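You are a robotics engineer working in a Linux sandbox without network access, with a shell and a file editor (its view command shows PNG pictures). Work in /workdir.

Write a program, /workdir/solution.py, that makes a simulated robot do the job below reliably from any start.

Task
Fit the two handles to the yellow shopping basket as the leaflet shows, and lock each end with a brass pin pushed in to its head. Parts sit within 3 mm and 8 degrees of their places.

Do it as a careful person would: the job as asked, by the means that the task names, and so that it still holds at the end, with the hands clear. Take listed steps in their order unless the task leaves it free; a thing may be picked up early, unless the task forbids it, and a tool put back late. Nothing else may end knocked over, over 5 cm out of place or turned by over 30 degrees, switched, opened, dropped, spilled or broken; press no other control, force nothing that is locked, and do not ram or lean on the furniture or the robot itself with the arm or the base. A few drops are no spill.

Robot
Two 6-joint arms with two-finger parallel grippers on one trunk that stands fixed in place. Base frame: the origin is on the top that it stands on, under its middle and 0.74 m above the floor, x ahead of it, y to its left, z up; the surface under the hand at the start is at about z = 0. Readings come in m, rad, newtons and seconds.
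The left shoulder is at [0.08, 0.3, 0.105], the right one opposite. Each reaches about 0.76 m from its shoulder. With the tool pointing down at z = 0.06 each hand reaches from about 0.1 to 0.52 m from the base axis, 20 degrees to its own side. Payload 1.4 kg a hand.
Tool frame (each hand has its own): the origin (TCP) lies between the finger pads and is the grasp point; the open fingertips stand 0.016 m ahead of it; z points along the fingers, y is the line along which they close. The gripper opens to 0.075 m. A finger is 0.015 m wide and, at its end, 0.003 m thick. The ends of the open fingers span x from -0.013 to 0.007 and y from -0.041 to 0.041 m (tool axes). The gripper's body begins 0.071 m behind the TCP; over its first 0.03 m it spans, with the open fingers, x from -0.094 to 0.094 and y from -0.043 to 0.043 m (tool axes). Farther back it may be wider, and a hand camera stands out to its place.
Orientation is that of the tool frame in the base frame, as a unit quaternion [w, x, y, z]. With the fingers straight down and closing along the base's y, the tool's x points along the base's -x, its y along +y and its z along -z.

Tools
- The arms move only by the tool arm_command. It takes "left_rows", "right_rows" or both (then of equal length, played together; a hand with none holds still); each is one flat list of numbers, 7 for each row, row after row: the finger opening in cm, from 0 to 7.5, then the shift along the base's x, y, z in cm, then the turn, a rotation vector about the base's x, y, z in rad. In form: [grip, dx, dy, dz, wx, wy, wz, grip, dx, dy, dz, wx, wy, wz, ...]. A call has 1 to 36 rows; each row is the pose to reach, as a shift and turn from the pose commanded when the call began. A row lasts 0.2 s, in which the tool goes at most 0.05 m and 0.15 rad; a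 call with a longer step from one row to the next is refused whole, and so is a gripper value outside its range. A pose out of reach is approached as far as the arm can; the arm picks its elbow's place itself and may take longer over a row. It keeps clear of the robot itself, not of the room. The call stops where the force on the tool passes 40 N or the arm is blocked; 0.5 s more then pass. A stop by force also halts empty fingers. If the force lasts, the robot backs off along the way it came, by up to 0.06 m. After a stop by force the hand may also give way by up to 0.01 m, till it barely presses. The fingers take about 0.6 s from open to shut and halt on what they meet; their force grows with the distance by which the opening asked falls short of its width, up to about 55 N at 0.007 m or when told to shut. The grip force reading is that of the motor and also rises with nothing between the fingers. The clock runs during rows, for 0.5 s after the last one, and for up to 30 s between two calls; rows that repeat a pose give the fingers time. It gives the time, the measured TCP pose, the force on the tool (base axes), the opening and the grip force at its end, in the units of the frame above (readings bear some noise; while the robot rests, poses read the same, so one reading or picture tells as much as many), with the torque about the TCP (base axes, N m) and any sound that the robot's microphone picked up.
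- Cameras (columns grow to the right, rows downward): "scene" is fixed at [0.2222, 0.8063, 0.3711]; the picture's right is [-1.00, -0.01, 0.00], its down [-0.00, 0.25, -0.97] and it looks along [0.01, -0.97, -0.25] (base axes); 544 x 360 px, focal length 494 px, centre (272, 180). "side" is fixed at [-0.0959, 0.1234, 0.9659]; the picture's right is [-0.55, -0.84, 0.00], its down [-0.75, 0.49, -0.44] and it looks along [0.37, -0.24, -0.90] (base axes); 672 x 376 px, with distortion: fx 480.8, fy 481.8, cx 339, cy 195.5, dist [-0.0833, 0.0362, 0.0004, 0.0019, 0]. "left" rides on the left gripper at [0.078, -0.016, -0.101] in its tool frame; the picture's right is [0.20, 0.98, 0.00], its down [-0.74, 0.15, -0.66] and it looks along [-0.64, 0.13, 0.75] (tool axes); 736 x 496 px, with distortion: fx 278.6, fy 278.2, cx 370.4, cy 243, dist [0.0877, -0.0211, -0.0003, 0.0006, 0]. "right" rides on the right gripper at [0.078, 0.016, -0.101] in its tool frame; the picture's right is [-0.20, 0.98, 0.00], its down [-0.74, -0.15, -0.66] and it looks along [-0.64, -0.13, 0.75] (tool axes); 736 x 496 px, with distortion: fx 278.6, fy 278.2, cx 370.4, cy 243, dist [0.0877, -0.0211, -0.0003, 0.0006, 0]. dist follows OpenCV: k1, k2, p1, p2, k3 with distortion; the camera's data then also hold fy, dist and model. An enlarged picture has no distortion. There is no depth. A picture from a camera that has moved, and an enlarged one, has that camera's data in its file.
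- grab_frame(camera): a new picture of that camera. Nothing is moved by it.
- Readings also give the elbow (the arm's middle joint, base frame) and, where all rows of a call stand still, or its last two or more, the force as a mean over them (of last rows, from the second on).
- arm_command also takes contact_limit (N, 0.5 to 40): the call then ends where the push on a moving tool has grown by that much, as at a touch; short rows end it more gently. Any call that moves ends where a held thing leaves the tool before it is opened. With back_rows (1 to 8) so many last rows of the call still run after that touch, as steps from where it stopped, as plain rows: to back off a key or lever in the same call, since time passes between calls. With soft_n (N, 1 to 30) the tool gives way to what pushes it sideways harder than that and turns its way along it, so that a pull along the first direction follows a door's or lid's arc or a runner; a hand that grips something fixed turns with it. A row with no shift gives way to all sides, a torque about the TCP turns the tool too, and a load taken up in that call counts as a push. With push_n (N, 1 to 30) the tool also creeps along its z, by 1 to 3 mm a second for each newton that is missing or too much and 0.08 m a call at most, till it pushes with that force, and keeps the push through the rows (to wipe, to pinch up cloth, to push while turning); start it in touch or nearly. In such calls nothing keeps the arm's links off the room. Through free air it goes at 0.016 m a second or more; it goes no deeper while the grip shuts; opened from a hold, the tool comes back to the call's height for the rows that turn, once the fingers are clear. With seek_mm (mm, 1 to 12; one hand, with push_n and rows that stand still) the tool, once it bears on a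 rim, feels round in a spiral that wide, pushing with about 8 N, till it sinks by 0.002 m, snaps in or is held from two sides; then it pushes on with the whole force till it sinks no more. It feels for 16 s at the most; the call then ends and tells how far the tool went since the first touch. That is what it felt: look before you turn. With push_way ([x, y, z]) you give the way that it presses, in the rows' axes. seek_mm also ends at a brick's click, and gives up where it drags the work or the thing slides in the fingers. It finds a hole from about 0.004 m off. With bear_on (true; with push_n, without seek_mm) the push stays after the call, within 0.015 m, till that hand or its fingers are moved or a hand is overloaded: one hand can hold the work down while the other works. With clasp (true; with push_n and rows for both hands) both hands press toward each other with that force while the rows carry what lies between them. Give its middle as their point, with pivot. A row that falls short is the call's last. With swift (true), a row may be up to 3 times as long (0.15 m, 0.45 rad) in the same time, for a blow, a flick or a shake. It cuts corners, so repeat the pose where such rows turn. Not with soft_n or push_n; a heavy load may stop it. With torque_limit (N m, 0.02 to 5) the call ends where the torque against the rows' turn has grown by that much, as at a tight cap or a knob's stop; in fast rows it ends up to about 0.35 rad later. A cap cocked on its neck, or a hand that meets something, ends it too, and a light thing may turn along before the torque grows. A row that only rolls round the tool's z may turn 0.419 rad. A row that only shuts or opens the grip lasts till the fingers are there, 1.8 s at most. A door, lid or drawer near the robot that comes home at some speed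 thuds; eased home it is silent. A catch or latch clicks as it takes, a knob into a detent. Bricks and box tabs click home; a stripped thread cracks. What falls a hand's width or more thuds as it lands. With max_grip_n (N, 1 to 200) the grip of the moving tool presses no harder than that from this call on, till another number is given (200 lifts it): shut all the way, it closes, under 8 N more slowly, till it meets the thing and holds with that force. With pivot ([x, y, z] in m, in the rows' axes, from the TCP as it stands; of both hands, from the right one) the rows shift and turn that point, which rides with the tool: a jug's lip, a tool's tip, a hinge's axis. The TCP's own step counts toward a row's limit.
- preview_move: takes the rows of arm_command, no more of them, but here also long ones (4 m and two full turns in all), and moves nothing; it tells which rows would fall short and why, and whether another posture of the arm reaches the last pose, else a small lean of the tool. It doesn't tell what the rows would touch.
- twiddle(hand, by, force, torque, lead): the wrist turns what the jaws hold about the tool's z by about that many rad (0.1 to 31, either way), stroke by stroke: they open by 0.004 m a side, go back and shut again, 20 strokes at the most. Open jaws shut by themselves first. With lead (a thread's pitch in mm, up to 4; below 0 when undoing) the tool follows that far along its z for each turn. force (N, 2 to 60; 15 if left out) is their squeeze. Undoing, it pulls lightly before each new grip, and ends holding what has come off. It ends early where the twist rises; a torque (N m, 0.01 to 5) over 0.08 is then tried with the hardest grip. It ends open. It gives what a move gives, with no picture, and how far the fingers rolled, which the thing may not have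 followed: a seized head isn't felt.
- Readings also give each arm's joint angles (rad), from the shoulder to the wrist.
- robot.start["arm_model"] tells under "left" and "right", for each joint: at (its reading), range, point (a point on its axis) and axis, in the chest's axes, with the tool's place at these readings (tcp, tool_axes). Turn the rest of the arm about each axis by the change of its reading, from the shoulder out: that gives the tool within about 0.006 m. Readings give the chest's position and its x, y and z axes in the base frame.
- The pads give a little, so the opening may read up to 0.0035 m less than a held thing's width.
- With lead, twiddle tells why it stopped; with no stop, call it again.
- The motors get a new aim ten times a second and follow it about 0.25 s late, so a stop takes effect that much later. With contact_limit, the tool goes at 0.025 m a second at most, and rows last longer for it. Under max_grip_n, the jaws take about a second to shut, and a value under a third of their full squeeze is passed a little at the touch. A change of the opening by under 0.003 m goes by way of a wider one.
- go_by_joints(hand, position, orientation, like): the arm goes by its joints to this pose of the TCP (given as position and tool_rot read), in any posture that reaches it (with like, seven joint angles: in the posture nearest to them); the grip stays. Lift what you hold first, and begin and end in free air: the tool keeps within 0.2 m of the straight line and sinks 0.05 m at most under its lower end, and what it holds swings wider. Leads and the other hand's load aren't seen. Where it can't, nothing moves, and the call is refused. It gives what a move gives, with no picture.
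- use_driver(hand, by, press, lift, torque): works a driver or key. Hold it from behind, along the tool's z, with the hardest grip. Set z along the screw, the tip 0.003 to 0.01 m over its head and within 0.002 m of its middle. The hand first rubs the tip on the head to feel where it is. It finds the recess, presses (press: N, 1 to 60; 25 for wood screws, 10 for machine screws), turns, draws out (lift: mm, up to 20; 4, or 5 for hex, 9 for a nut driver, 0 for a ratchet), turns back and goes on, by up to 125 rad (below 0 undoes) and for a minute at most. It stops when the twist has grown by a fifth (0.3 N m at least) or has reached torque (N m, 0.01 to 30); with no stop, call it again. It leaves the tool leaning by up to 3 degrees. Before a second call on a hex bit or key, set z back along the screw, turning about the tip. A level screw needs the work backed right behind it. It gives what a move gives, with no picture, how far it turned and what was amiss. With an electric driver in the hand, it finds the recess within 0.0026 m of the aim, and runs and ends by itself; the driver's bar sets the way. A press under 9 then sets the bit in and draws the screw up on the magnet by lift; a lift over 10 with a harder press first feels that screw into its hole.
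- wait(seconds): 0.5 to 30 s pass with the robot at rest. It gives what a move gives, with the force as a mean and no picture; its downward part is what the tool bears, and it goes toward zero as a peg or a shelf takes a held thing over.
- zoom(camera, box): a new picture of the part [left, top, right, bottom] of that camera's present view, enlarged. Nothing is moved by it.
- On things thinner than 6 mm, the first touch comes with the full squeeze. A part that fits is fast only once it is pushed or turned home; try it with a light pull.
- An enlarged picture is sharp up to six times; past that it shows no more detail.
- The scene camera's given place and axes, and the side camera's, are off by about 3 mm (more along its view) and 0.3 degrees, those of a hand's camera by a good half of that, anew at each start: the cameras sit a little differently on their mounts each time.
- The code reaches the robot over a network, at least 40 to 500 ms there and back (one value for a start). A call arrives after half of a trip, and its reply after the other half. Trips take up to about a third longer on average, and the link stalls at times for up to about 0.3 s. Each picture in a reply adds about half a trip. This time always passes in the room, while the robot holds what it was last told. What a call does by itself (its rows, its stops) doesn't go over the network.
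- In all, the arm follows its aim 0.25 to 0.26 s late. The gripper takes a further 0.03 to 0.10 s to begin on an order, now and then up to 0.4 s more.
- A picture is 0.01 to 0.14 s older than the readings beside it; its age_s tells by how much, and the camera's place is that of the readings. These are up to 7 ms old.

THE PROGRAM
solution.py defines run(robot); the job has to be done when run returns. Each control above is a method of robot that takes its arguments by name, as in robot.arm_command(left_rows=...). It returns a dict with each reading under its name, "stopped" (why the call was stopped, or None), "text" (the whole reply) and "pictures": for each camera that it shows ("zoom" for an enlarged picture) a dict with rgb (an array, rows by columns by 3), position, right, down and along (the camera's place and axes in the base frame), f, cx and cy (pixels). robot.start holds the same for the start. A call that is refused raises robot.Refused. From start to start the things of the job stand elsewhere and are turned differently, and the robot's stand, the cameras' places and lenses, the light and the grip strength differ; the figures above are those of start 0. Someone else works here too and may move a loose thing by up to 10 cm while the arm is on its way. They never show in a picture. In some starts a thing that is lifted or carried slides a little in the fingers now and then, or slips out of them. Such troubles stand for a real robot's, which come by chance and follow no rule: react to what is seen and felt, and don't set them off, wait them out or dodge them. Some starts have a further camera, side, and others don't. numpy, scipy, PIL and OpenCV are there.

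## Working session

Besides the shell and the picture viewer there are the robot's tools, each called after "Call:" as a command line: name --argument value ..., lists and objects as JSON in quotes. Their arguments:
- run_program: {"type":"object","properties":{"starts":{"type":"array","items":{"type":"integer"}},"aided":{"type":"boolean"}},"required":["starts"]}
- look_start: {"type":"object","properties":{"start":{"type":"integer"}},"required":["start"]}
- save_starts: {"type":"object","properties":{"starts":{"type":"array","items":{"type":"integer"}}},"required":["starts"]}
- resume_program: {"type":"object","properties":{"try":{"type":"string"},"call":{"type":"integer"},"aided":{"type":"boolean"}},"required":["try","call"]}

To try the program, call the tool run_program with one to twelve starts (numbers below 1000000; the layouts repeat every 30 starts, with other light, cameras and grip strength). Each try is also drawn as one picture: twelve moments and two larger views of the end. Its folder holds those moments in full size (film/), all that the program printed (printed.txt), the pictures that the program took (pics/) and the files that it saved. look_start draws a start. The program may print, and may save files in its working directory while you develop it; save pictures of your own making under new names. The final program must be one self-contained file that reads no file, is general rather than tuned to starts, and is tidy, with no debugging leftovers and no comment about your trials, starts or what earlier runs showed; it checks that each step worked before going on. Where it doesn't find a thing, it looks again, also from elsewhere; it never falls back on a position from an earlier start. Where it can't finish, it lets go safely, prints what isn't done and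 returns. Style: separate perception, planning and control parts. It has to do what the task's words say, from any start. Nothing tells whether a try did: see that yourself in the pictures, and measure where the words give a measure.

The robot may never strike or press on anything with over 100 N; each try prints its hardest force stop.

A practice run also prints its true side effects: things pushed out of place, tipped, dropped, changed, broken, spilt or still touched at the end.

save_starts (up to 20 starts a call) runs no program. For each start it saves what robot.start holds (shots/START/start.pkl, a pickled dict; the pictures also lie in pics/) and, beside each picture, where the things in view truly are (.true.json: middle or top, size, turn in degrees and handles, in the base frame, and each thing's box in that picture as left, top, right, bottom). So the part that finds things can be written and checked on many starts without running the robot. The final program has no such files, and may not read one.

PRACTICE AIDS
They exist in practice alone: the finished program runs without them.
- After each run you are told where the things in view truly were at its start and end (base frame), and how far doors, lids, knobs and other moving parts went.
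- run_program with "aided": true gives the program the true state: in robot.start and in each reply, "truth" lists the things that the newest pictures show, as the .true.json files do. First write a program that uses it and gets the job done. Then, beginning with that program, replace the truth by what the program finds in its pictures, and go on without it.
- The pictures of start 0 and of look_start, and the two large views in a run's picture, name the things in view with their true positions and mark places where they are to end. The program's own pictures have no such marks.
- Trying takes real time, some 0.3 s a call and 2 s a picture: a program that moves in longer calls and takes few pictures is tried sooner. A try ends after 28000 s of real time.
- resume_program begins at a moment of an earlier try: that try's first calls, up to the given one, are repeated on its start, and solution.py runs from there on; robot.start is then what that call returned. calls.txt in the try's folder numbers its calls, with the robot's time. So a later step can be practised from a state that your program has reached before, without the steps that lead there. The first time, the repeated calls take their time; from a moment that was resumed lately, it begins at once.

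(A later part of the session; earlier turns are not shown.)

```bash
cd /workdir && cat src/90_job.py src/80_steps.py
```

```text
# =============================================================================
# The job
# =============================================================================

MOST_STEPS, MOST_TROUBLES = 60, 8


class Job:
    """Does one step after another: first both handles, then the pins of the first handle, then those of the second."""

    def __init__(self, robot):
        self.robot, self.station = robot, Station(robot)
        # What has been seen in its place since the last step was done on it.
        self.seated, self.home = set(), set()
        self.pressed, self.reviewed = [], False
        self.last = 1.0

    def arms(self):
        """The arm that was last at the basket with a free view, then the other one."""
        for side in (self.last, -self.last):
            yield self.station.bring_out(side)

    def choose(self, *options):
        """Carries out the first of the options, each a step and a way to plan it, for which there is room."""
        planner = self.station.planner()
        for planner, (step, find) in itertools.product((planner, planner.lenient()), options):
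            if plan := find(planner):
                trace('STEP', getattr(step, '__name__', ''), plan.side, 'room', plan.room, plan.grip.shut, 'penalty', plan.grip.penalty, planner.enough)
                self.last = -plan.side if step is seat_handle else plan.side
                return step(self.station, plan)
        raise Stuck("no way to go on was found")

    def measure(self, sight, place):
        """What the sight of that place gives; if nothing, it is tried from elsewhere."""
        values = (sight(self.arms(), place) for _ in range(3))
        return next((value for value in values if value is not None), None)

    def confirm_handle(self, face):
        height = self.measure(self.station.sight_seat, face)
        trace('seated', height, truths('basket handle'))
        if height is None or height > SEATED_WITHIN:
            self.station.scene.fitted.remove(face)
            raise Stuck("a handle is not in its sockets")
        self.seated.add(face)

    def confirm_pin(self, socket):
        out = self.measure(self.station.sight_head, socket)
        if out is None:
            self.station.scene.pinned.remove(socket)
            raise Stuck("a pin is not in its hole")
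        if out < HOME_WITHIN + 0.4 * MM * min(self.pressed.count(socket), 3):
            self.home.add(socket)
        else:
            self.pressed.append(socket)
            self.choose((partial(press_pin, out=out), lambda planner: planner.push(socket, self.last)),
                        (slide_basket, lambda planner: planner.make_room(socket)))

    def next_handle(self):
        if not self.station.scene.handles:
            raise Stuck("a handle was not found")
        self.choose((seat_handle, Planner.next_handle), (slide_basket, Planner.make_room))

    def next_pin(self, sockets):
        if not self.station.scene.pins:
            raise Stuck("a pin was not found")
        self.choose((insert_pin, lambda planner: best_of(map(planner.lock, sockets))),
                    *((shift_pin, partial(Planner.stage, socket=socket)) for socket in sockets),
                    (slide_basket, lambda planner: planner.make_room(sockets[0])))

    def step(self):
        """Does the next step. Tells whether there was one."""
        scene = self.station.scene
        empty = [(face, end) for face in scene.fitted for end in (-1, 1) if (face, end) not in scene.pinned]
        if unsure := [face for face in scene.fitted if face not in self.seated]:
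            self.confirm_handle(unsure[0])
        elif len(scene.fitted) < 2:
            self.next_handle()
        elif unsure := [socket for socket in scene.pinned if socket not in self.home]:
            self.confirm_pin(unsure[0])
        elif empty:
            self.next_pin([socket for socket in empty if socket[0] == empty[0][0]])
        elif not self.reviewed:
            self.reviewed, self.home = True, {scene.pinned[-1]}
        else:
            return False
        return True

    def clear_hands(self):
        arms = sorted(self.station.arms.values(), key=lambda arm: arm.held is not None)
        for action in (lambda arm: arm.held is None and free_hand(self.station, arm),
                       lambda arm: arm.held is None and self.station.rest(arm),
                       lambda arm: free_hand(self.station, arm), self.station.rest):
            for arm in arms:
                try:
                    action(arm)
                except (Stuck, self.robot.Refused) as trouble:
                    print(f"While clearing the {arm.name} hand: {trouble}.")

    def work(self):
        troubles, surveyed = 0, False
        for _ in range(MOST_STEPS):
            try:
                if self.station.scene.basket is None:
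                    self.station.get_bearings()
                if not surveyed:
                    self.station.survey()
                    keep(self.station)
                    surveyed = True
                if not self.step():
                    break
            except Replan as change:
                trace('REPLAN', change)
                for arm in self.station.arms.values():
                    arm.withdraw()
            except (Stuck, self.robot.Refused) as trouble:
                print(f"Trouble: {trouble}.", TAP[0].n)
                trace('TROUBLE', trouble)
                troubles, surveyed = troubles + 1, False
                if troubles > MOST_TROUBLES:
                    break
                self.clear_hands()
                self.station.daring = 3 * MM * troubles
        self.clear_hands()

    def report(self):
        handles, pins = 2 - len(self.seated), 4 - len(self.home)
        print(f"Not done: {handles} of 2 handles and {pins} of 4 pins." if handles or pins else "Both handles are fitted and locked.")


# =============================================================================
# Control: taking things and putting them down
# =============================================================================

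def shut_on(arm, grip, widest=0.0):
    """Shuts the fingers and checks by their opening that they hold the thing."""
    arm.grip(0)
    trace('gap', arm.gap, 'of', grip.width)
    if not max(grip.width - 4 * MM, 1.2 * MM) < arm.gap < max(grip.width + 2 * MM, widest):
        arm.grip(grip.opening)
        raise Stuck("the fingers did not get a proper hold")


def lift_out(station, arm, thing, held, height):
    """Takes over what the fingers have shut on, and lifts it."""
    arm.held, arm.way_out = held, height * EZ
    station.scene = station.scene.without(thing)
    arm.withdraw()


def let_go(arm, opening, way_out):
    arm.held, arm.way_out = None, way_out
    arm.grip(opening)
    arm.withdraw()


def set_down(station, arm, tool):
    """Lowers the tool to that pose until what it holds is borne, and lets go."""
    station.move_to(arm, shifted(tool, 0.04 * EZ))
    arm.way_out = 0.04 * EZ
    arm.line(shifted(tool, 0.024 * EZ))
    arm.settle(shifted(tool, 0.024 * EZ))
    arm.creep(shifted(tool, -3 * MM * EZ), -EZ, np.zeros(3), step=6 * MM)
    let_go(arm, arm.gap + 0.012, arm.held.retreat)


def close_in_on_pin(station, arm, plan):
    """Goes down by sight to just above the pin. Gives its pose, and the eye from which that was last seen."""
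    pin, eye = plan.thing, None
    for height in (LOOK_HEIGHT, 7 * MM):
        seen = station.sight_pin(arm, station.picture(arm), pin[:3, 3])
        if seen is not None:
            if length(seen[:2, 3] - plan.thing[:2, 3]) > 0.012 or abs(wrap(yaw_of(seen) - yaw_of(plan.thing))) > 0.2:
                plan.thing[:] = lying(seen)
                raise Replan("a pin lies elsewhere")
            pin, eye = upright(*seen[:2, 3], yaw_of(seen), seen[2, 3]), arm.camera[:3, 3]
        elif not station.scene.hides(arm.camera[:3, 3], pin) or (height < LOOK_HEIGHT and eye is None):
            raise Stuck("a pin is no longer where it was")
        arm.way_out = (ABOVE_PIN - height) * EZ
        arm.line(shifted(pin @ plan.grip.open, height * EZ), step=0.008)
        arm.settle(shifted(pin @ plan.grip.open, height * EZ), within=MM, tries=2)
    return pin, eye


def take_pin(station, plan, widest=0.0):
    """Sets the fingertips on the table astride the pin, and lifts it. Gives the arm.

    The touch tells the table's height, and so how far along the line of sight the pin lies.
    """
    arm, grip = station.bring_out(plan.side), plan.grip
    arm.opening = grip.opening
    station.move_to(arm, shifted(plan.thing @ grip.open, ABOVE_PIN * EZ))
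    seen, eye = close_in_on_pin(station, arm, plan)
    pin, sight = seen, seen[:3, 3] - eye
    for tries_left in (2, 1, 0):
        lag = arm.touch_down(pin @ grip.open)
        rise = np.clip(arm.lowest() + HEAD_RADIUS - seen[2, 3], -4 * MM, 4 * MM)
        pin = shifted(seen, sight * rise / sight[2])
        miss = (arm.tool - pin @ grip.open)[:3, 3]
        trace('down', 'rise %.1f lag %.1f' % (rise * 1e3, lag * 1e3), (miss @ pin[:3, :3] * 1e3).round(1), arm.force)
        if (length(miss[:2]) < 2.2 * MM and miss[2] < 3 * MM) or not tries_left:
            break
        arm.line(shifted(arm.tool, (lag + 4 * MM) * EZ))
        arm.settle(shifted(pin @ grip.open, 4 * MM * EZ), within=MM, tries=2)
    shut_on(arm, grip, widest)
    offset = (inverse(pin @ grip.open) @ arm.tool)[:3, 3] * (1, 0, 1)
    lift_out(station, arm, plan.thing, Held(inverse(grip.shut @ pose(offset)), PIN_BALLS, arm.tool, 0.04 * EZ), ABOVE_PIN + lag)
    return arm


def shift_pin(station, plan):
    arm = take_pin(station, plan, widest=0.019)
    set_down(station, arm, plan.goal @ inverse(arm.held.frame))
    station.scene.pins.append(plan.goal)
    seen = station.sight_pin(arm, station.picture(arm), plan.goal[:3, 3])
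    if seen is not None:
        plan.goal[:] = lying(seen)


def slide_basket(station, plan):
    arm, grip = station.bring_out(plan.side), plan.grip
    arm.opening = grip.opening
    station.move_to(arm, plan.thing @ grip.clear)
    basket = station.look_at_basket(arm)[1]
    if length(basket[:3, 3] - plan.thing[:3, 3]) > 0.01:
        raise Replan("the basket stands elsewhere")
    arm.way_out = -grip.stroke * arm.tool[:3, 2]
    arm.line(basket @ grip.open, step=0.008)
    arm.settle(basket @ grip.open, within=MM)
    shut_on(arm, grip)
    held = inverse(plan.thing) @ arm.tool
    arm.follow(between(plan.thing, plan.goal, int(length(six(inverse(plan.thing) @ plan.goal) * (1, 1, 1, 0.15, 0.15, 0.15)) / 0.005) + 2)[1:] @ held)
    station.scene.basket = plan.goal
    let_go(arm, grip.opening, -grip.stroke * arm.tool[:3, 2])
    station.look_at_basket(arm, touched=True)
    trace('slid', inverse(plan.goal) @ station.scene.basket)


# =============================================================================
# Control: handles
# =============================================================================

def take_handle(station, plan):
    arm, grip = station.bring_out(plan.side), plan.grip
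    arm.opening = grip.opening
    station.move_to(arm, plan.thing @ grip.clear)
    handle = station.sight_handle(arm, station.look(arm)[0], plan.thing)
    if handle is None:
        raise Stuck("a handle is no longer where it was")
    arm.way_out = -grip.stroke * arm.tool[:3, 2]
    arm.line(handle @ grip.open, step=0.008)
    arm.settle(handle @ grip.open)
    shut_on(arm, grip)
    lift_out(station, arm, plan.thing, Held(inverse(grip.shut), HANDLE_BALLS, arm.tool, arm.way_out), HANDLE_LIFT)
    return arm


def guide_handle(station, arm, place, touched=False):
    """Looks at the held handle with the other hand. Gives its seat, and how far each leg's end is from its own."""
    watcher = station.other(arm)
    picture, basket = station.look_at_basket(watcher, touched)
    handle = station.sight_handle(watcher, picture, arm.tool @ arm.held.frame, in_fingers(arm.held.frame))
    if handle is None:
        raise Stuck("the handle does not show in the fingers")
    arm.held.frame = inverse(arm.tool) @ handle
    misses = carry(inverse(basket @ place) @ handle, LEG_ENDS) - LEG_ENDS
    trace('guide', (misses * 1e3).round(1).ravel(), arm.force, truths('basket handle'))
    return basket @ place, misses


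def sink_handle(station, arm, place, goal, height):
    """Lowers the held handle to that height over its seat. Gives the seat anew, and how high the higher leg still is."""
    arm.creep(shifted(goal, height * EZ) @ inverse(arm.held.frame), -EZ, arm.held.frame[:3, 3], step=4.5 * MM)
    goal, misses = guide_handle(station, arm, place, touched=True)
    return goal, misses[:, 2].max()


def enter_sockets(station, arm, place):
    """Lines the legs up over their sockets and lowers their ends into them. Tells whether both went in."""
    for _ in range(5):
        goal, misses = guide_handle(station, arm, place)
        if np.abs(misses[:, :2]).max() < MM and np.abs(misses[:, 2] - HANDLE_HOVER).max() < 2 * MM:
            break
        if np.abs(misses[:, :2]).max() > 0.025:
            raise Stuck("the basket stands elsewhere")
        tool = shifted(goal, HANDLE_HOVER * EZ) @ inverse(arm.held.frame)
        arm.line(tool, step=0.005)
        arm.settle(tool, point=arm.held.frame[:3, 3])
    arm.way_out = 0.014 * EZ
    if sink_handle(station, arm, place, goal, HANDLE_HOVER - 0.012)[1] < SOCKET_TOP - SEATED_Z - 3.5 * MM:
        return True
    arm.withdraw()
    return False


def start_handle(station, arm, place):
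    """Carries the held handle over its sockets, with the other hand's camera on it. Tells whether it then went in."""
    try:
        station.bring_out(arm.side)
        station.move_to(arm, shifted(station.scene.basket @ place, (HANDLE_HOVER + 8 * MM) * EZ) @ inverse(arm.held.frame))
        station.watch_handle([station.other(arm)], shifted(station.scene.basket @ place, HANDLE_HOVER / 2 * EZ))
        return any(enter_sockets(station, arm, place) for _ in range(3))
    except Stuck as trouble:
        trace('RETRY', trouble)
        if arm.is_empty():
            raise
        arm.withdraw()
        return False


def lower_handle(station, arm, place, face):
    """Lowers the handle in stages, then eases the grip so that it can right itself. Tells whether it is seated then."""
    goal, misses = guide_handle(station, arm, place)
    for height in (0.016, 6 * MM, -2 * MM):
        if height < misses[:, 2].min():
            goal, left = sink_handle(station, arm, place, goal, height)
            if left > height + 5 * MM:
                break
    arm.grip(arm.gap + 6 * MM)
    height = station.height_of_handle(station.other(arm), face)
    trace('eased', height, truths('basket handle'))
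    if height is None or height < SEATED_WITHIN:
        return True
    arm.grip(0)
    return False


def seat_handle(station, plan):
    """Takes the handle to its sockets, while the other hand's camera guides it, and lets it go there."""
    place, face = inverse(station.scene.basket) @ plan.goal, face_of(station.scene.basket, plan.goal)
    arm = take_handle(station, plan)
    if not any(start_handle(station, arm, place) for _ in range(3)):
        raise Stuck("a handle does not go into its sockets")
    try:
        any(lower_handle(station, arm, place, face) for _ in range(3))
    finally:
        station.scene.fitted.append(face)
        let_go(arm, plan.grip.opening, -plan.grip.stroke * arm.tool[:3, 2])


# =============================================================================
# Control: pins
# =============================================================================

def line_up(station, arm, place, thing, out):
    """Brings a frame that rides with the hand's camera onto the hole's axis, that far out of the place in the basket."""
    tip = carry(arm.mount @ thing, PIN_TIP * EX)
    planned = station.scene.basket @ place
    station.look(arm)
    if length((station.scene.basket @ place - planned)[:3, 3]) > 0.015:
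        raise Replan("the basket stands elsewhere")
    arm.way_out = -(PIN_STANDOFF - out) * planned[:3, 0]
    arm.line(station.scene.basket @ place @ pose(-(out + 2 * MM) * EX) @ inverse(arm.mount @ thing), step=0.006)
    for _ in range(4):
        station.look_at_basket(arm)
        goal = station.scene.basket @ place @ pose(-out * EX)
        miss = carry(inverse(goal) @ arm.camera @ thing, PIN_TIP * EX) - PIN_TIP * EX
        trace('line up', (miss * 1e3).round(1), inverse(goal) @ arm.camera @ thing, truths('brass pin'))
        if length(miss * (0.2, 0.8, 1)) < 0.9 * MM and not arm.twisted(goal @ inverse(arm.mount @ thing)):
            break
        arm.settle(goal @ inverse(arm.mount @ thing), within=0.7 * MM, tries=3, point=tip)


def advance(station, arm, place, thing, out):
    """Advances a frame that rides with the camera to so far out of the place.

    Gives how far out it is then, and how far the place has given way.
    """
    home = station.scene.basket @ place
    arm.way_out = -(PIN_STANDOFF - out) * home[:3, 0]
    arm.creep(home @ pose(-out * EX) @ inverse(arm.mount @ thing), home[:3, 0], carry(arm.mount @ thing, PIN_TIP * EX))
    station.look_at_basket(arm, touched=True)
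    from_home = inverse(station.scene.basket @ place)
    trace('advance', '%.1f' % (out * 1e3), from_home @ arm.camera @ thing, 'gave %.1f' % (-(from_home @ home)[0, 3] * 1e3), arm.force, truths('brass pin'))
    return -(from_home @ arm.camera @ thing)[0, 3], -(from_home @ home)[0, 3]


def work_in(station, arm, place, pin):
    """Advances the held pin into its hole, and gives how far out it stays.

    In a soft grip a pin that comes too low tilts into the hole, while one that comes too high shoves the basket
    away; so the aim is lowered whenever the basket gives way.
    """
    out, stalls = PIN_HOVER, 0
    for _ in range(12):
        before = out
        out, gave = advance(station, arm, shifted(place, -min(stalls, 3) * 0.5 * MM * EZ), pin, max(out - 4.5 * MM, -MM))
        stalls += gave > 1.5 * MM and before - out < 2 * MM
        if out < MM or stalls > 4 or (gave > 1.5 * MM and out < 5 * MM):
            break
    return out


def back_out(station, arm, place, pin, out):
    """Draws the held pin out of the hole's mouth. Tells whether it came free of the basket."""
    for _ in range(3):
        out = advance(station, arm, place, pin, out + 6 * MM)[0]
        if out > PIN_HOVER - 2 * MM:
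            return True
    return False


def enter_hole(station, arm, socket):
    """One try at bringing the held pin so deep into its hole that it stays there."""
    def way_in():
        held = inverse(arm.held.frame)
        plan = station.planner().lenient().insertion(arm.side, socket, Grip(held, held, 0, 2 * HEAD_RADIUS))
        if not plan:
            raise Stuck("the pin cannot reach its hole as it is held")
        return inverse(station.scene.basket) @ plan.goal, plan.goal @ pose(-PIN_STANDOFF * EX) @ held

    pin = station.sight_held_pin(arm, joints_for(arm.side, way_in()[1]))
    place, standoff = way_in()
    place = shifted(place, -0.2 * MM * EZ)
    station.move_to(arm, standoff)
    arm.grip(0, SOFT)
    try:
        line_up(station, arm, place, pin, PIN_HOVER)
    except Replan:
        arm.grip(0)
        return False
    out = work_in(station, arm, place, pin)
    if out < SAFE_IN_HOLE or not back_out(station, arm, place, pin, out):
        return True
    arm.withdraw()
    arm.grip(0)
    return False


def insert_pin(station, plan):
    """Takes the pin to its socket and lets it go there."""
    socket = socket_of(station.scene.basket, plan.goal)
    arm = take_pin(station, plan)
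    if not any(enter_hole(station, arm, socket) for _ in range(4)):
        raise Stuck("a pin does not go into its hole")
    station.scene.pinned.append(socket)
    let_go(arm, 0.02, arm.way_out)


def press_pin(station, plan, out):
    """Presses a pin that stands so far out home with shut fingertips, until the basket gives way."""
    arm = station.bring_out(plan.side)
    place, head = inverse(station.scene.basket) @ plan.goal, inverse(plan.grip.shut @ arm.mount)
    arm.opening = 0.0
    station.move_to(arm, plan.goal @ pose(-PIN_STANDOFF * EX) @ plan.grip.shut)
    line_up(station, arm, place, head, out + 7 * MM)
    given = 0.0
    for _ in range(8):
        out, gave = advance(station, arm, place, head, out - 2.5 * MM)
        given = max(0.0, given + gave)
        if given > (2 * MM if out < 2 * MM else 8 * MM):
            break
    arm.withdraw()


def free_hand(station, arm):
    """After a failed step: gets the hand clear, and puts back what it still holds."""
    if arm.is_empty():
        arm.held = None
    if arm.held is None and arm.opening < 0.02:
        arm.grip(0.02)
    arm.withdraw()
    if arm.held is not None:
        set_down(station, arm, arm.held.origin)
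```

```bash
cd /workdir && cat src/10_base.py src/20_models.py src/36_table.py src/58_scene.py; ps aux | grep simplan | head
```

```text
"""Fits two handles to a woven basket and locks their four ends with brass pins."""

import copy
import itertools
from dataclasses import dataclass, field, replace
from functools import partial

import cv2
import numpy as np
from scipy.spatial.transform import Rotation

# =============================================================================
# Rigid motions
# =============================================================================

MM = 0.001
EX, EY, EZ = np.eye(3)
CUBE = np.array(list(itertools.product((-1, 1), repeat=3)))


def turn(rotvec):
    return Rotation.from_rotvec(np.array(rotvec, float)).as_matrix()


def rotvec(matrix):
    return Rotation.from_matrix(matrix[..., :3, :3]).as_rotvec()


def pose(position=(0, 0, 0), rotation=np.eye(3)):
    result = np.eye(4)
    result[:3, :3], result[:3, 3] = rotation, position
    return result


def upright(x, y, yaw, z=0.0):
    return pose((x, y, z), turn(yaw * EZ))


def inverse(frame):
    return np.linalg.inv(frame)


def carry(frame, points):
    """The points, given in the frame, in the axes that the frame is given in."""
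    return np.asarray(points) @ frame[:3, :3].T + frame[:3, 3]


def nudge(step):
    """The motion of a six-vector: shift, then rotation vector."""
    return pose(step[:3], turn(step[3:]))


def six(frame):
    return np.r_[frame[:3, 3], rotvec(frame)]


def shifted(frame, shift):
    return pose(shift) @ frame


def yaw_of(frame):
    return np.arctan2(frame[1, 0], frame[0, 0])


def wrap(angle, period=2 * np.pi):
    return (angle + period / 2) % period - period / 2


def unit(vector):
    return vector / np.maximum(np.linalg.norm(vector, axis=-1, keepdims=True), 1e-12)


def length(vector):
    return np.linalg.norm(vector, axis=-1)


# =============================================================================
# The parts and the gripper
# =============================================================================

YELLOW, WHITE, GREEN, TABLE = range(4)
COLOURS = np.array([(190, 158, 14), (170, 170, 168), (18, 120, 62), (95, 128, 95)], float)

# Basket: origin under its middle, x along the long walls, sockets on the walls at +y and -y.
PITCH, STRAP = 17.5 * MM, 15 * MM
BASKET_HALF = np.array([6 * PITCH, 4 * PITCH])
BASKET_HEIGHT, WEAVE_FOOT = 110 * MM, 2 * MM
SOCKET_X, SOCKET_HALF_WIDTH = 50 * MM, 12.25 * MM
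SOCKET_BACK, SLOT_Y, SOCKET_FACE = 72 * MM, 80.5 * MM, 89.5 * MM
SOCKET_FOOT, HOLE_Z, SOCKET_TOP = 68 * MM, 88.5 * MM, 106.5 * MM
LEG_WIDTH, HANDLE_THICKNESS, ARCH_Z, HANDLE_HEIGHT = 14 * MM, 7 * MM, 62 * MM, 119 * MM
SEATED_Z, STORED_Z = 73.5 * MM, 5 * MM
HEAD_RADIUS, HEAD_HALF, SHANK_RADIUS, PIN_TIP = 5.4 * MM, 6.9 * MM, 2.45 * MM, 23.5 * MM
HOLDER_SIZE, HOLDER_OFFSET = np.array([144, 90, 24]) * MM, 25 * MM
LEAFLET_HALF, LEAFLET_SLOPE, LEAFLET_LEAN = 0.21, 0.3, 0.47


def socket_boxes():
    """Low and high corners of the four sockets."""
    for x, side in itertools.product((-SOCKET_X, SOCKET_X), (-1, 1)):
        ys = sorted((side * SOCKET_BACK, side * SOCKET_FACE))
        yield (np.array([x - SOCKET_HALF_WIDTH, ys[0], SOCKET_FOOT]), np.array([x + SOCKET_HALF_WIDTH, ys[1], SOCKET_TOP]))


def weave_cells():
    """Each crossing of straps: middle, normal, the upper strap's direction and colour, the lower one's colour."""
    stripes = [(YELLOW, YELLOW, WHITE, WHITE), (WHITE, WHITE, YELLOW, YELLOW)]
    rows = (YELLOW, GREEN, YELLOW, YELLOW, GREEN, GREEN)
    for i, j in itertools.product(range(12), range(8)):
        middle = np.array([(i - 5.5) * PITCH, (j - 3.5) * PITCH, WEAVE_FOOT + 0.5 * MM])
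        across, along = stripes[0][i % 4], stripes[1][j % 4]
        yield (middle, EZ, EY, across, along) if (i + j) % 2 else (middle, EZ, EX, along, across)
    for axis, side, outer in itertools.product((0, 1), (-1, 1), (True, False)):
        run, out, count = (EX, EY)[axis], side * (EY, EX)[axis], (12, 8)[axis]
        normal = out if outer else -out
        for i, k in itertools.product(range(count), range(6)):
            rim = k == 5
            middle = ((i - (count - 1) / 2) * PITCH * run + BASKET_HALF[1 - axis] * out
                      + ((k + 0.5) * PITCH + WEAVE_FOOT) * EZ + (1.7 if rim else 0.7) * MM * normal)
            upright_on_top = (i % 2 == 0) == (side > 0) if rim else ((i + k) % 2 == 0) == outer
            if upright_on_top:
                yield middle, normal, EZ, stripes[axis][i % 4], rows[k]
            else:
                yield middle, normal, run, rows[k], rows[k] if rim else stripes[axis][i % 4]


# Gripper, in tool axes: convex pieces of one finger, with y counted from its pad.
FINGER_PIECES = [MM * np.array(piece) for piece in (
    [(5.5, 0, 16), (-5, 0, 16), (5.5, 3, 16), (-5, 3, 16), (5.5, 0, -6), (-27, 0, -6), (5.5, 6, -6), (-27, 6, -6)],
    [(5.5, 0, -6), (-27, 0, -6), (5.5, 6, -6), (-27, 6, -6), (5.5, 0, -62), (5.5, 26, -62), (5.5, 25, -46),
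     (-52, 0, -29), (-52, 17, -29), (-52, 0, -62), (-52, 26, -62)],
    [(-52, 0, -29), (-52, 17, -29), (-52, 0, -62), (-52, 26, -62), (-94, 0, -46), (-94, 26, -46), (-94, 0, -71),
     (-94, 26, -71)])]
PALM = MM * np.array(list(itertools.product((-94, 8), (-45, 45), (-61, -92))))
CARRIAGE = MM * np.array(list(itertools.product((-94, 8), (0, 27), (-61, -72))))


def gripper_pieces(gap):
    fingers = [(piece + gap / 2 * EY) * (1, side, 1) for piece in [*FINGER_PIECES, CARRIAGE] for side in (-1, 1)]
    return [*fingers, PALM]



# =============================================================================
# Perception: what stands on the table
# =============================================================================

CELL = 4 * MM
ON_TABLE = np.array([0.02, 0.02, 0.003, 0.01, 0.01, 0.2])


def table_grid(step, height=0.0):
    xs, ys = np.meshgrid(np.arange(-0.02, 0.66, step), np.arange(-0.76, 0.64, step), indexing="ij")
    return np.stack([xs, ys, np.full(xs.shape, height)], -1)


def in_work_area(points):
    x, y = points[..., 0], points[..., 1]
    return (x > 0.02) & (x < 0.56) & (np.hypot(x - 0.06, np.abs(y) - 0.22) < 0.5) & (np.abs(y) < 0.55)


def votes(pictures, points, colour):
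    """For each point: how many pictures show it, and how many of them in that colour."""
    seen, agreeing = np.zeros((2, *points.shape[:-1]), np.float32)
    for picture in pictures:
        shown = picture.sees(points)
        seen += shown
        agreeing[shown] += colour(picture.colours(points[shown]))
    return seen, agreeing


def best_matches(evidence, pattern, reach, yaws, count):
    """The places, and their scores up to 1, where a map of the table agrees best with a pattern that may be turned."""
    steps = CELL * np.arange(-int(reach / CELL), int(reach / CELL) + 1)
    around = np.stack([*np.meshgrid(steps, steps, indexing="ij"), np.zeros((len(steps), len(steps)))], -1)
    scores = []
    for yaw in yaws:
        weights = pattern(*np.moveaxis(around @ turn(yaw * EZ), -1, 0)[:2]).astype(np.float32)
        weights /= np.where(weights > 0, 2 * (weights > 0).sum(), 2 * (weights < 0).sum())
        scores.append(cv2.filter2D(evidence.astype(np.float32), -1, weights, borderType=cv2.BORDER_CONSTANT))
    cells = table_grid(CELL)
    best, choice = np.max(scores, 0) * in_work_area(cells), np.argmax(scores, 0)
    for _ in range(count):
        index = np.unravel_index(best.argmax(), best.shape)
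        yield upright(*cells[index][:2], yaws[choice[index]]), best[index]
        best = best * (length(cells - cells[index]) > reach)


def holder_pattern(x, y):
    beyond = np.maximum(np.abs(x) - HOLDER_SIZE[0] / 2, np.abs(y) - HOLDER_SIZE[1] / 2)
    return 1.0 * ((beyond < 0) & (beyond > -0.02)) - ((beyond > 0) & (beyond < 0.02))


def leaflet_pattern(x, y):
    inside = (x > 0) & (np.abs(y) < LEAFLET_HALF)
    return 1.0 * (inside & (x < 0.024)) - (~inside & (np.abs(x) < 0.024) & (np.abs(y) < LEAFLET_HALF + 0.04))


def find_holders(pictures):
    seen, wood = votes(pictures, table_grid(CELL, HOLDER_SIZE[2]), wood_colour)
    evidence = (2 * wood - seen) / (seen + 0.3)
    return [fit_holder(pictures, frame).frame
            for frame, score in best_matches(evidence, holder_pattern, 0.11, np.radians(np.arange(-90, 90, 4)), 2) if score > 0.3]


def fit_holder(pictures, guess):
    fit = fit_outline(HOLDER, pictures, guess, ON_TABLE, MM * np.array([10, 6, 4, 2.5]))
    return replace(fit, frame=upright(*fit.frame[:2, 3], yaw_of(fit.frame)))


def stored(holder):
    """The two places in a holder where its handle may stand."""
    return [holder @ pose((0, side * HOLDER_OFFSET, STORED_Z)) for side in (-1, 1)]


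def find_handle(pictures, holder):
    """The handle that stands in the holder, or None."""
    angles = np.linspace(0, np.pi, 25)
    arch = np.c_[SOCKET_X * np.cos(angles), 0 * angles, ARCH_Z + SOCKET_X * np.sin(angles)]
    counts = [np.sum(votes(pictures, carry(place, arch), handle_colour), 1) for place in stored(holder)]
    shares = [agreeing / (seen + 10) for seen, agreeing in counts]
    return stored(holder)[int(np.argmax(shares))] if max(shares) > 0.2 else None


class Ground:
    """What the pictures tell of each cell of the table top: bare, taken by something, or neither."""

    def __init__(self, pictures, hiding):
        self.pictures, self.cells = pictures, table_grid(CELL, 6 * MM)
        seen, table = votes([picture.among(hiding) for picture in pictures], self.cells, table_colour)
        self.bare = (table > 0.5) & (table > 0.5 * seen)
        self.taken = (seen > 0) & ~self.bare

    def leaflet(self):
        evidence = (1.0 * self.taken - self.bare) * (np.abs(self.cells[..., 1]) < 0.42)
        return next(best_matches(evidence, leaflet_pattern, 0.26, np.radians(np.arange(-24, 25, 2)), 1))[0]

    def right_end(self):
        """How far the table is seen to reach to the right."""
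        rows = (self.cells[:, 0, 0] > 0.15) & (self.cells[:, 0, 0] < 0.5)
        return self.cells[0, np.argmax(self.bare[rows].mean(0) > 0.5), 1]

    def clutter(self, known):
        """Boxes around whatever stands on the table apart from the known boxes."""
        taken = self.taken & (self.cells[..., 0] > 0.03) & (self.cells[..., 0] < 0.6)
        for box in known:
            taken[taken] = box.distance(self.cells[taken]) > 0.012
        taken = cv2.morphologyEx(taken.astype(np.uint8), cv2.MORPH_OPEN, np.ones((2, 2), np.uint8), borderValue=0)
        count, labels = cv2.connectedComponents(taken)
        patches = [self.cells[labels == label] for label in range(1, count)]
        return [self._box_on(patch) for patch in patches if len(patch) > 5]

    def _box_on(self, patch):
        """A box on the cells, as high as no picture shows the table through it."""
        levels = np.arange(0.024, 0.3, 0.004)
        columns = patch[::len(patch) // 150 + 1, None] * (1, 1, 0) + levels[:, None] * EZ
        empty = votes(self.pictures, columns, table_colour)[1] > 0.5
        empty[:, -1] = True
        (x, y), size, degrees = cv2.minAreaRect(patch[:, :2].astype(np.float32))
        height = np.percentile(levels[empty.argmax(1)], 95)
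        return Box(upright(x, y, np.radians(degrees), height / 2), np.r_[np.add(size, 3 * CELL), height] / 2)


def brass_spots(picture):
    """Places on the table that show a whole patch of brass colour of about a pin's size."""
    brass = ((deep_brass_colour(picture.rgb) > 0.5) & (picture.free > 0)).astype(np.uint8)
    _, _, stats, middles = cv2.connectedComponentsWithStats(cv2.morphologyEx(brass, cv2.MORPH_CLOSE, np.ones((5, 5))))
    places = picture.on_level(middles, HEAD_RADIUS)
    areas = stats[:, cv2.CC_STAT_AREA] * ((places - picture.eye) @ picture.camera[:3, 2] / picture.focal[0]) ** 2
    places = places[(areas > 25 * MM ** 2) & (areas < 700 * MM ** 2) & in_work_area(places)]
    ring = np.array([(np.cos(angle), np.sin(angle), 0) for angle in np.arange(0, 6.28, 0.2)])
    return [place for place in places if picture.sees(place + 0.014 * ring).all()
            and table_colour(picture.colours(place + 0.024 * ring)).mean() > 0.3]


def fit_pin(picture, place):
    """The best fit of a lying pin to the brass patch that an enlarged picture shows nearest to the place."""
    brass = ((deep_brass_colour(cv2.GaussianBlur(picture.rgb, (0, 0), 1.5)) > 0.5) & (picture.free > 0)).astype(np.uint8)
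    scale = picture.focal[0] / length(place - picture.eye)
    count, labels, stats, middles = cv2.connectedComponentsWithStats(cv2.dilate(brass, np.ones((int(3 * MM * scale) | 1,) * 2)))
    misses = np.where(stats[:, cv2.CC_STAT_AREA] > (8 * MM * scale) ** 2, length(middles - picture.pixels(place)), np.inf)[1:]
    if count < 2 or misses.min() > 0.025 * scale:
        return Fit(np.eye(4))
    patch = picture.on_level(np.argwhere((labels == misses.argmin() + 1) & (brass > 0))[:, ::-1], HEAD_RADIUS)
    middle = patch.mean(0)
    along = np.linalg.svd(patch - middle, full_matrices=False)[2][0]
    guesses = [upright(*middle[:2], np.arctan2(along[1], along[0]) + yaw, HEAD_RADIUS) @ pose(-3 * MM * EX)
               for yaw in (0, np.pi, 0.5, -0.5, np.pi + 0.5, np.pi - 0.5)]
    spread = np.array([0.01, 0.01, 0.002, 0.001, 0.01, 0.5])
    fits = [fit_outline(PIN, [picture], guess, spread, MM * np.array([6, 4, 3, 2, 1, 0.6])) for guess in guesses]
    return max(fits, key=lambda fit: fit.edges)


def is_pin(fit):
    return fit.likeness > 0.55 and fit.edges >= 45


def lying(pin):
    return upright(*pin[:2, 3], yaw_of(pin), HEAD_RADIUS)


# =============================================================================
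# Planning: the scene
# =============================================================================

def seat(basket, side):
    """Where a handle stands in the sockets on one side of the basket."""
    return basket @ pose((0, side * SLOT_Y, SEATED_Z))


def hole(basket, side, end):
    """The frame of a pin that is home in a socket."""
    return basket @ upright(end * SOCKET_X, side * (SOCKET_FACE + HEAD_HALF), -side * np.pi / 2, HOLE_Z)


LEG_ENDS = np.array([-SOCKET_X * EX, SOCKET_X * EX])
SOCKETS = list(itertools.product((-1, 1), (-1, 1)))
# Before the first look: the most room that the things on the table may take.
UNSEEN = [box_between(np.eye(4), (0.07, -0.5, 0), (0.6, 0.5, 0.125)), wall_box(-0.47),
          box_between(pose((0.39, 0, 0), turn(LEAFLET_LEAN * EY)), (0, -0.8, 0), (0.2, 0.8, LEAFLET_SLOPE))]


def besides(things, one):
    return [thing for thing in things if thing is not one]


@dataclass
class Scene:
    """Where things are. Handles and pins are the loose ones; fitted and pinned name the sides and sockets that hold one."""
    basket: np.ndarray = None
    handles: list = field(default_factory=list)
    pins: list = field(default_factory=list)
    holders: list = field(default_factory=list)
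    others: list = field(default_factory=lambda: copy.deepcopy(UNSEEN))
    fitted: list = field(default_factory=list)
    pinned: list = field(default_factory=list)
    pictures: list = field(default_factory=list)

    def drift(self, motion):
        """Follows a change in what is known of the arms, which shifts all that they have seen."""
        for frame in (*self.handles, *self.pins, *self.holders, *(box.frame for box in self.others),
                      *(picture.camera for picture in self.pictures)):
            frame[:] = motion @ frame

    def without(self, thing):
        return replace(self, basket=None if thing is self.basket else self.basket,
                       handles=besides(self.handles, thing), pins=besides(self.pins, thing))

    def on_basket(self):
        boxes = [box for side in self.fitted for box in handle_boxes(seat(self.basket, side))]
        return boxes + [box for socket in self.pinned for box in pin_boxes(hole(self.basket, *socket))]

    def on_basket_except(self, points):
        """What is on the basket, but for the one handle or pin that those points belong to."""
        groups = [handle_boxes(seat(self.basket, side)) for side in self.fitted]
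        groups += [pin_boxes(hole(self.basket, *socket)) for socket in self.pinned]
        return [box for group in groups for box in group if np.min([part.distance(points) for part in group], 0).mean() > 4 * MM]

    def basket_parts(self):
        return [] if self.basket is None else basket_boxes(self.basket) + self.on_basket()

    def obstacles(self):
        boxes = [*self.others, *map(holder_box, self.holders), *self.basket_parts()]
        boxes += [box for handle in self.handles for box in handle_boxes(handle)]
        return boxes + [box for pin in self.pins for box in pin_boxes(pin)]

    def hides(self, eyes, pin):
        """For each eye, whether the basket or a holder hides a part of the pin."""
        boxes = [basket_hull(self.basket), *map(holder_box, self.holders)]
        return np.any([box.hides(eyes[..., None, :], carry(pin, PIN_BALLS[:, :3])) for box in boxes], (0, -1))

    def distance(self, points):
        """How far the points are from the nearest thing."""
        return np.min([box.distance(points) for box in [*self.obstacles(), *ROBOT_BOXES, basket_hull(self.basket)]], 0)


def take_stock(scene):
    """Fills in the holders, the handles and everything else from the scene's pictures."""
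    scene.holders = find_holders(scene.pictures)
    handles = [find_handle(scene.pictures, holder) for holder in scene.holders]
    scene.handles = [handle for handle in handles if handle is not None]
    standing = [*map(holder_box, scene.holders), *(box for handle in scene.handles for box in handle_boxes(handle))]
    ground = Ground(scene.pictures, standing)
    leaflet, wall = ground.leaflet(), wall_box(ground.right_end())
    known = [basket_hull(scene.basket), *standing, *ROBOT_BOXES, wall, *(box for pin in scene.pins for box in pin_boxes(pin)),
             box_between(leaflet, (0, -LEAFLET_HALF - 0.02, 0), (0.3, LEAFLET_HALF + 0.02, 0.02))]
    scene.others = [wall, *leaflet_boxes(leaflet), *ground.clutter(known)]
    scene.pictures = []
agent     8262  0.0  0.0   7696  3200 ?        S    07:07   0:00 timeout 1500 python simplan.py range(0,30,2)
agent     8371  0.0  0.0   4320  2680 ?        S    07:08   0:00 grep simplan
```

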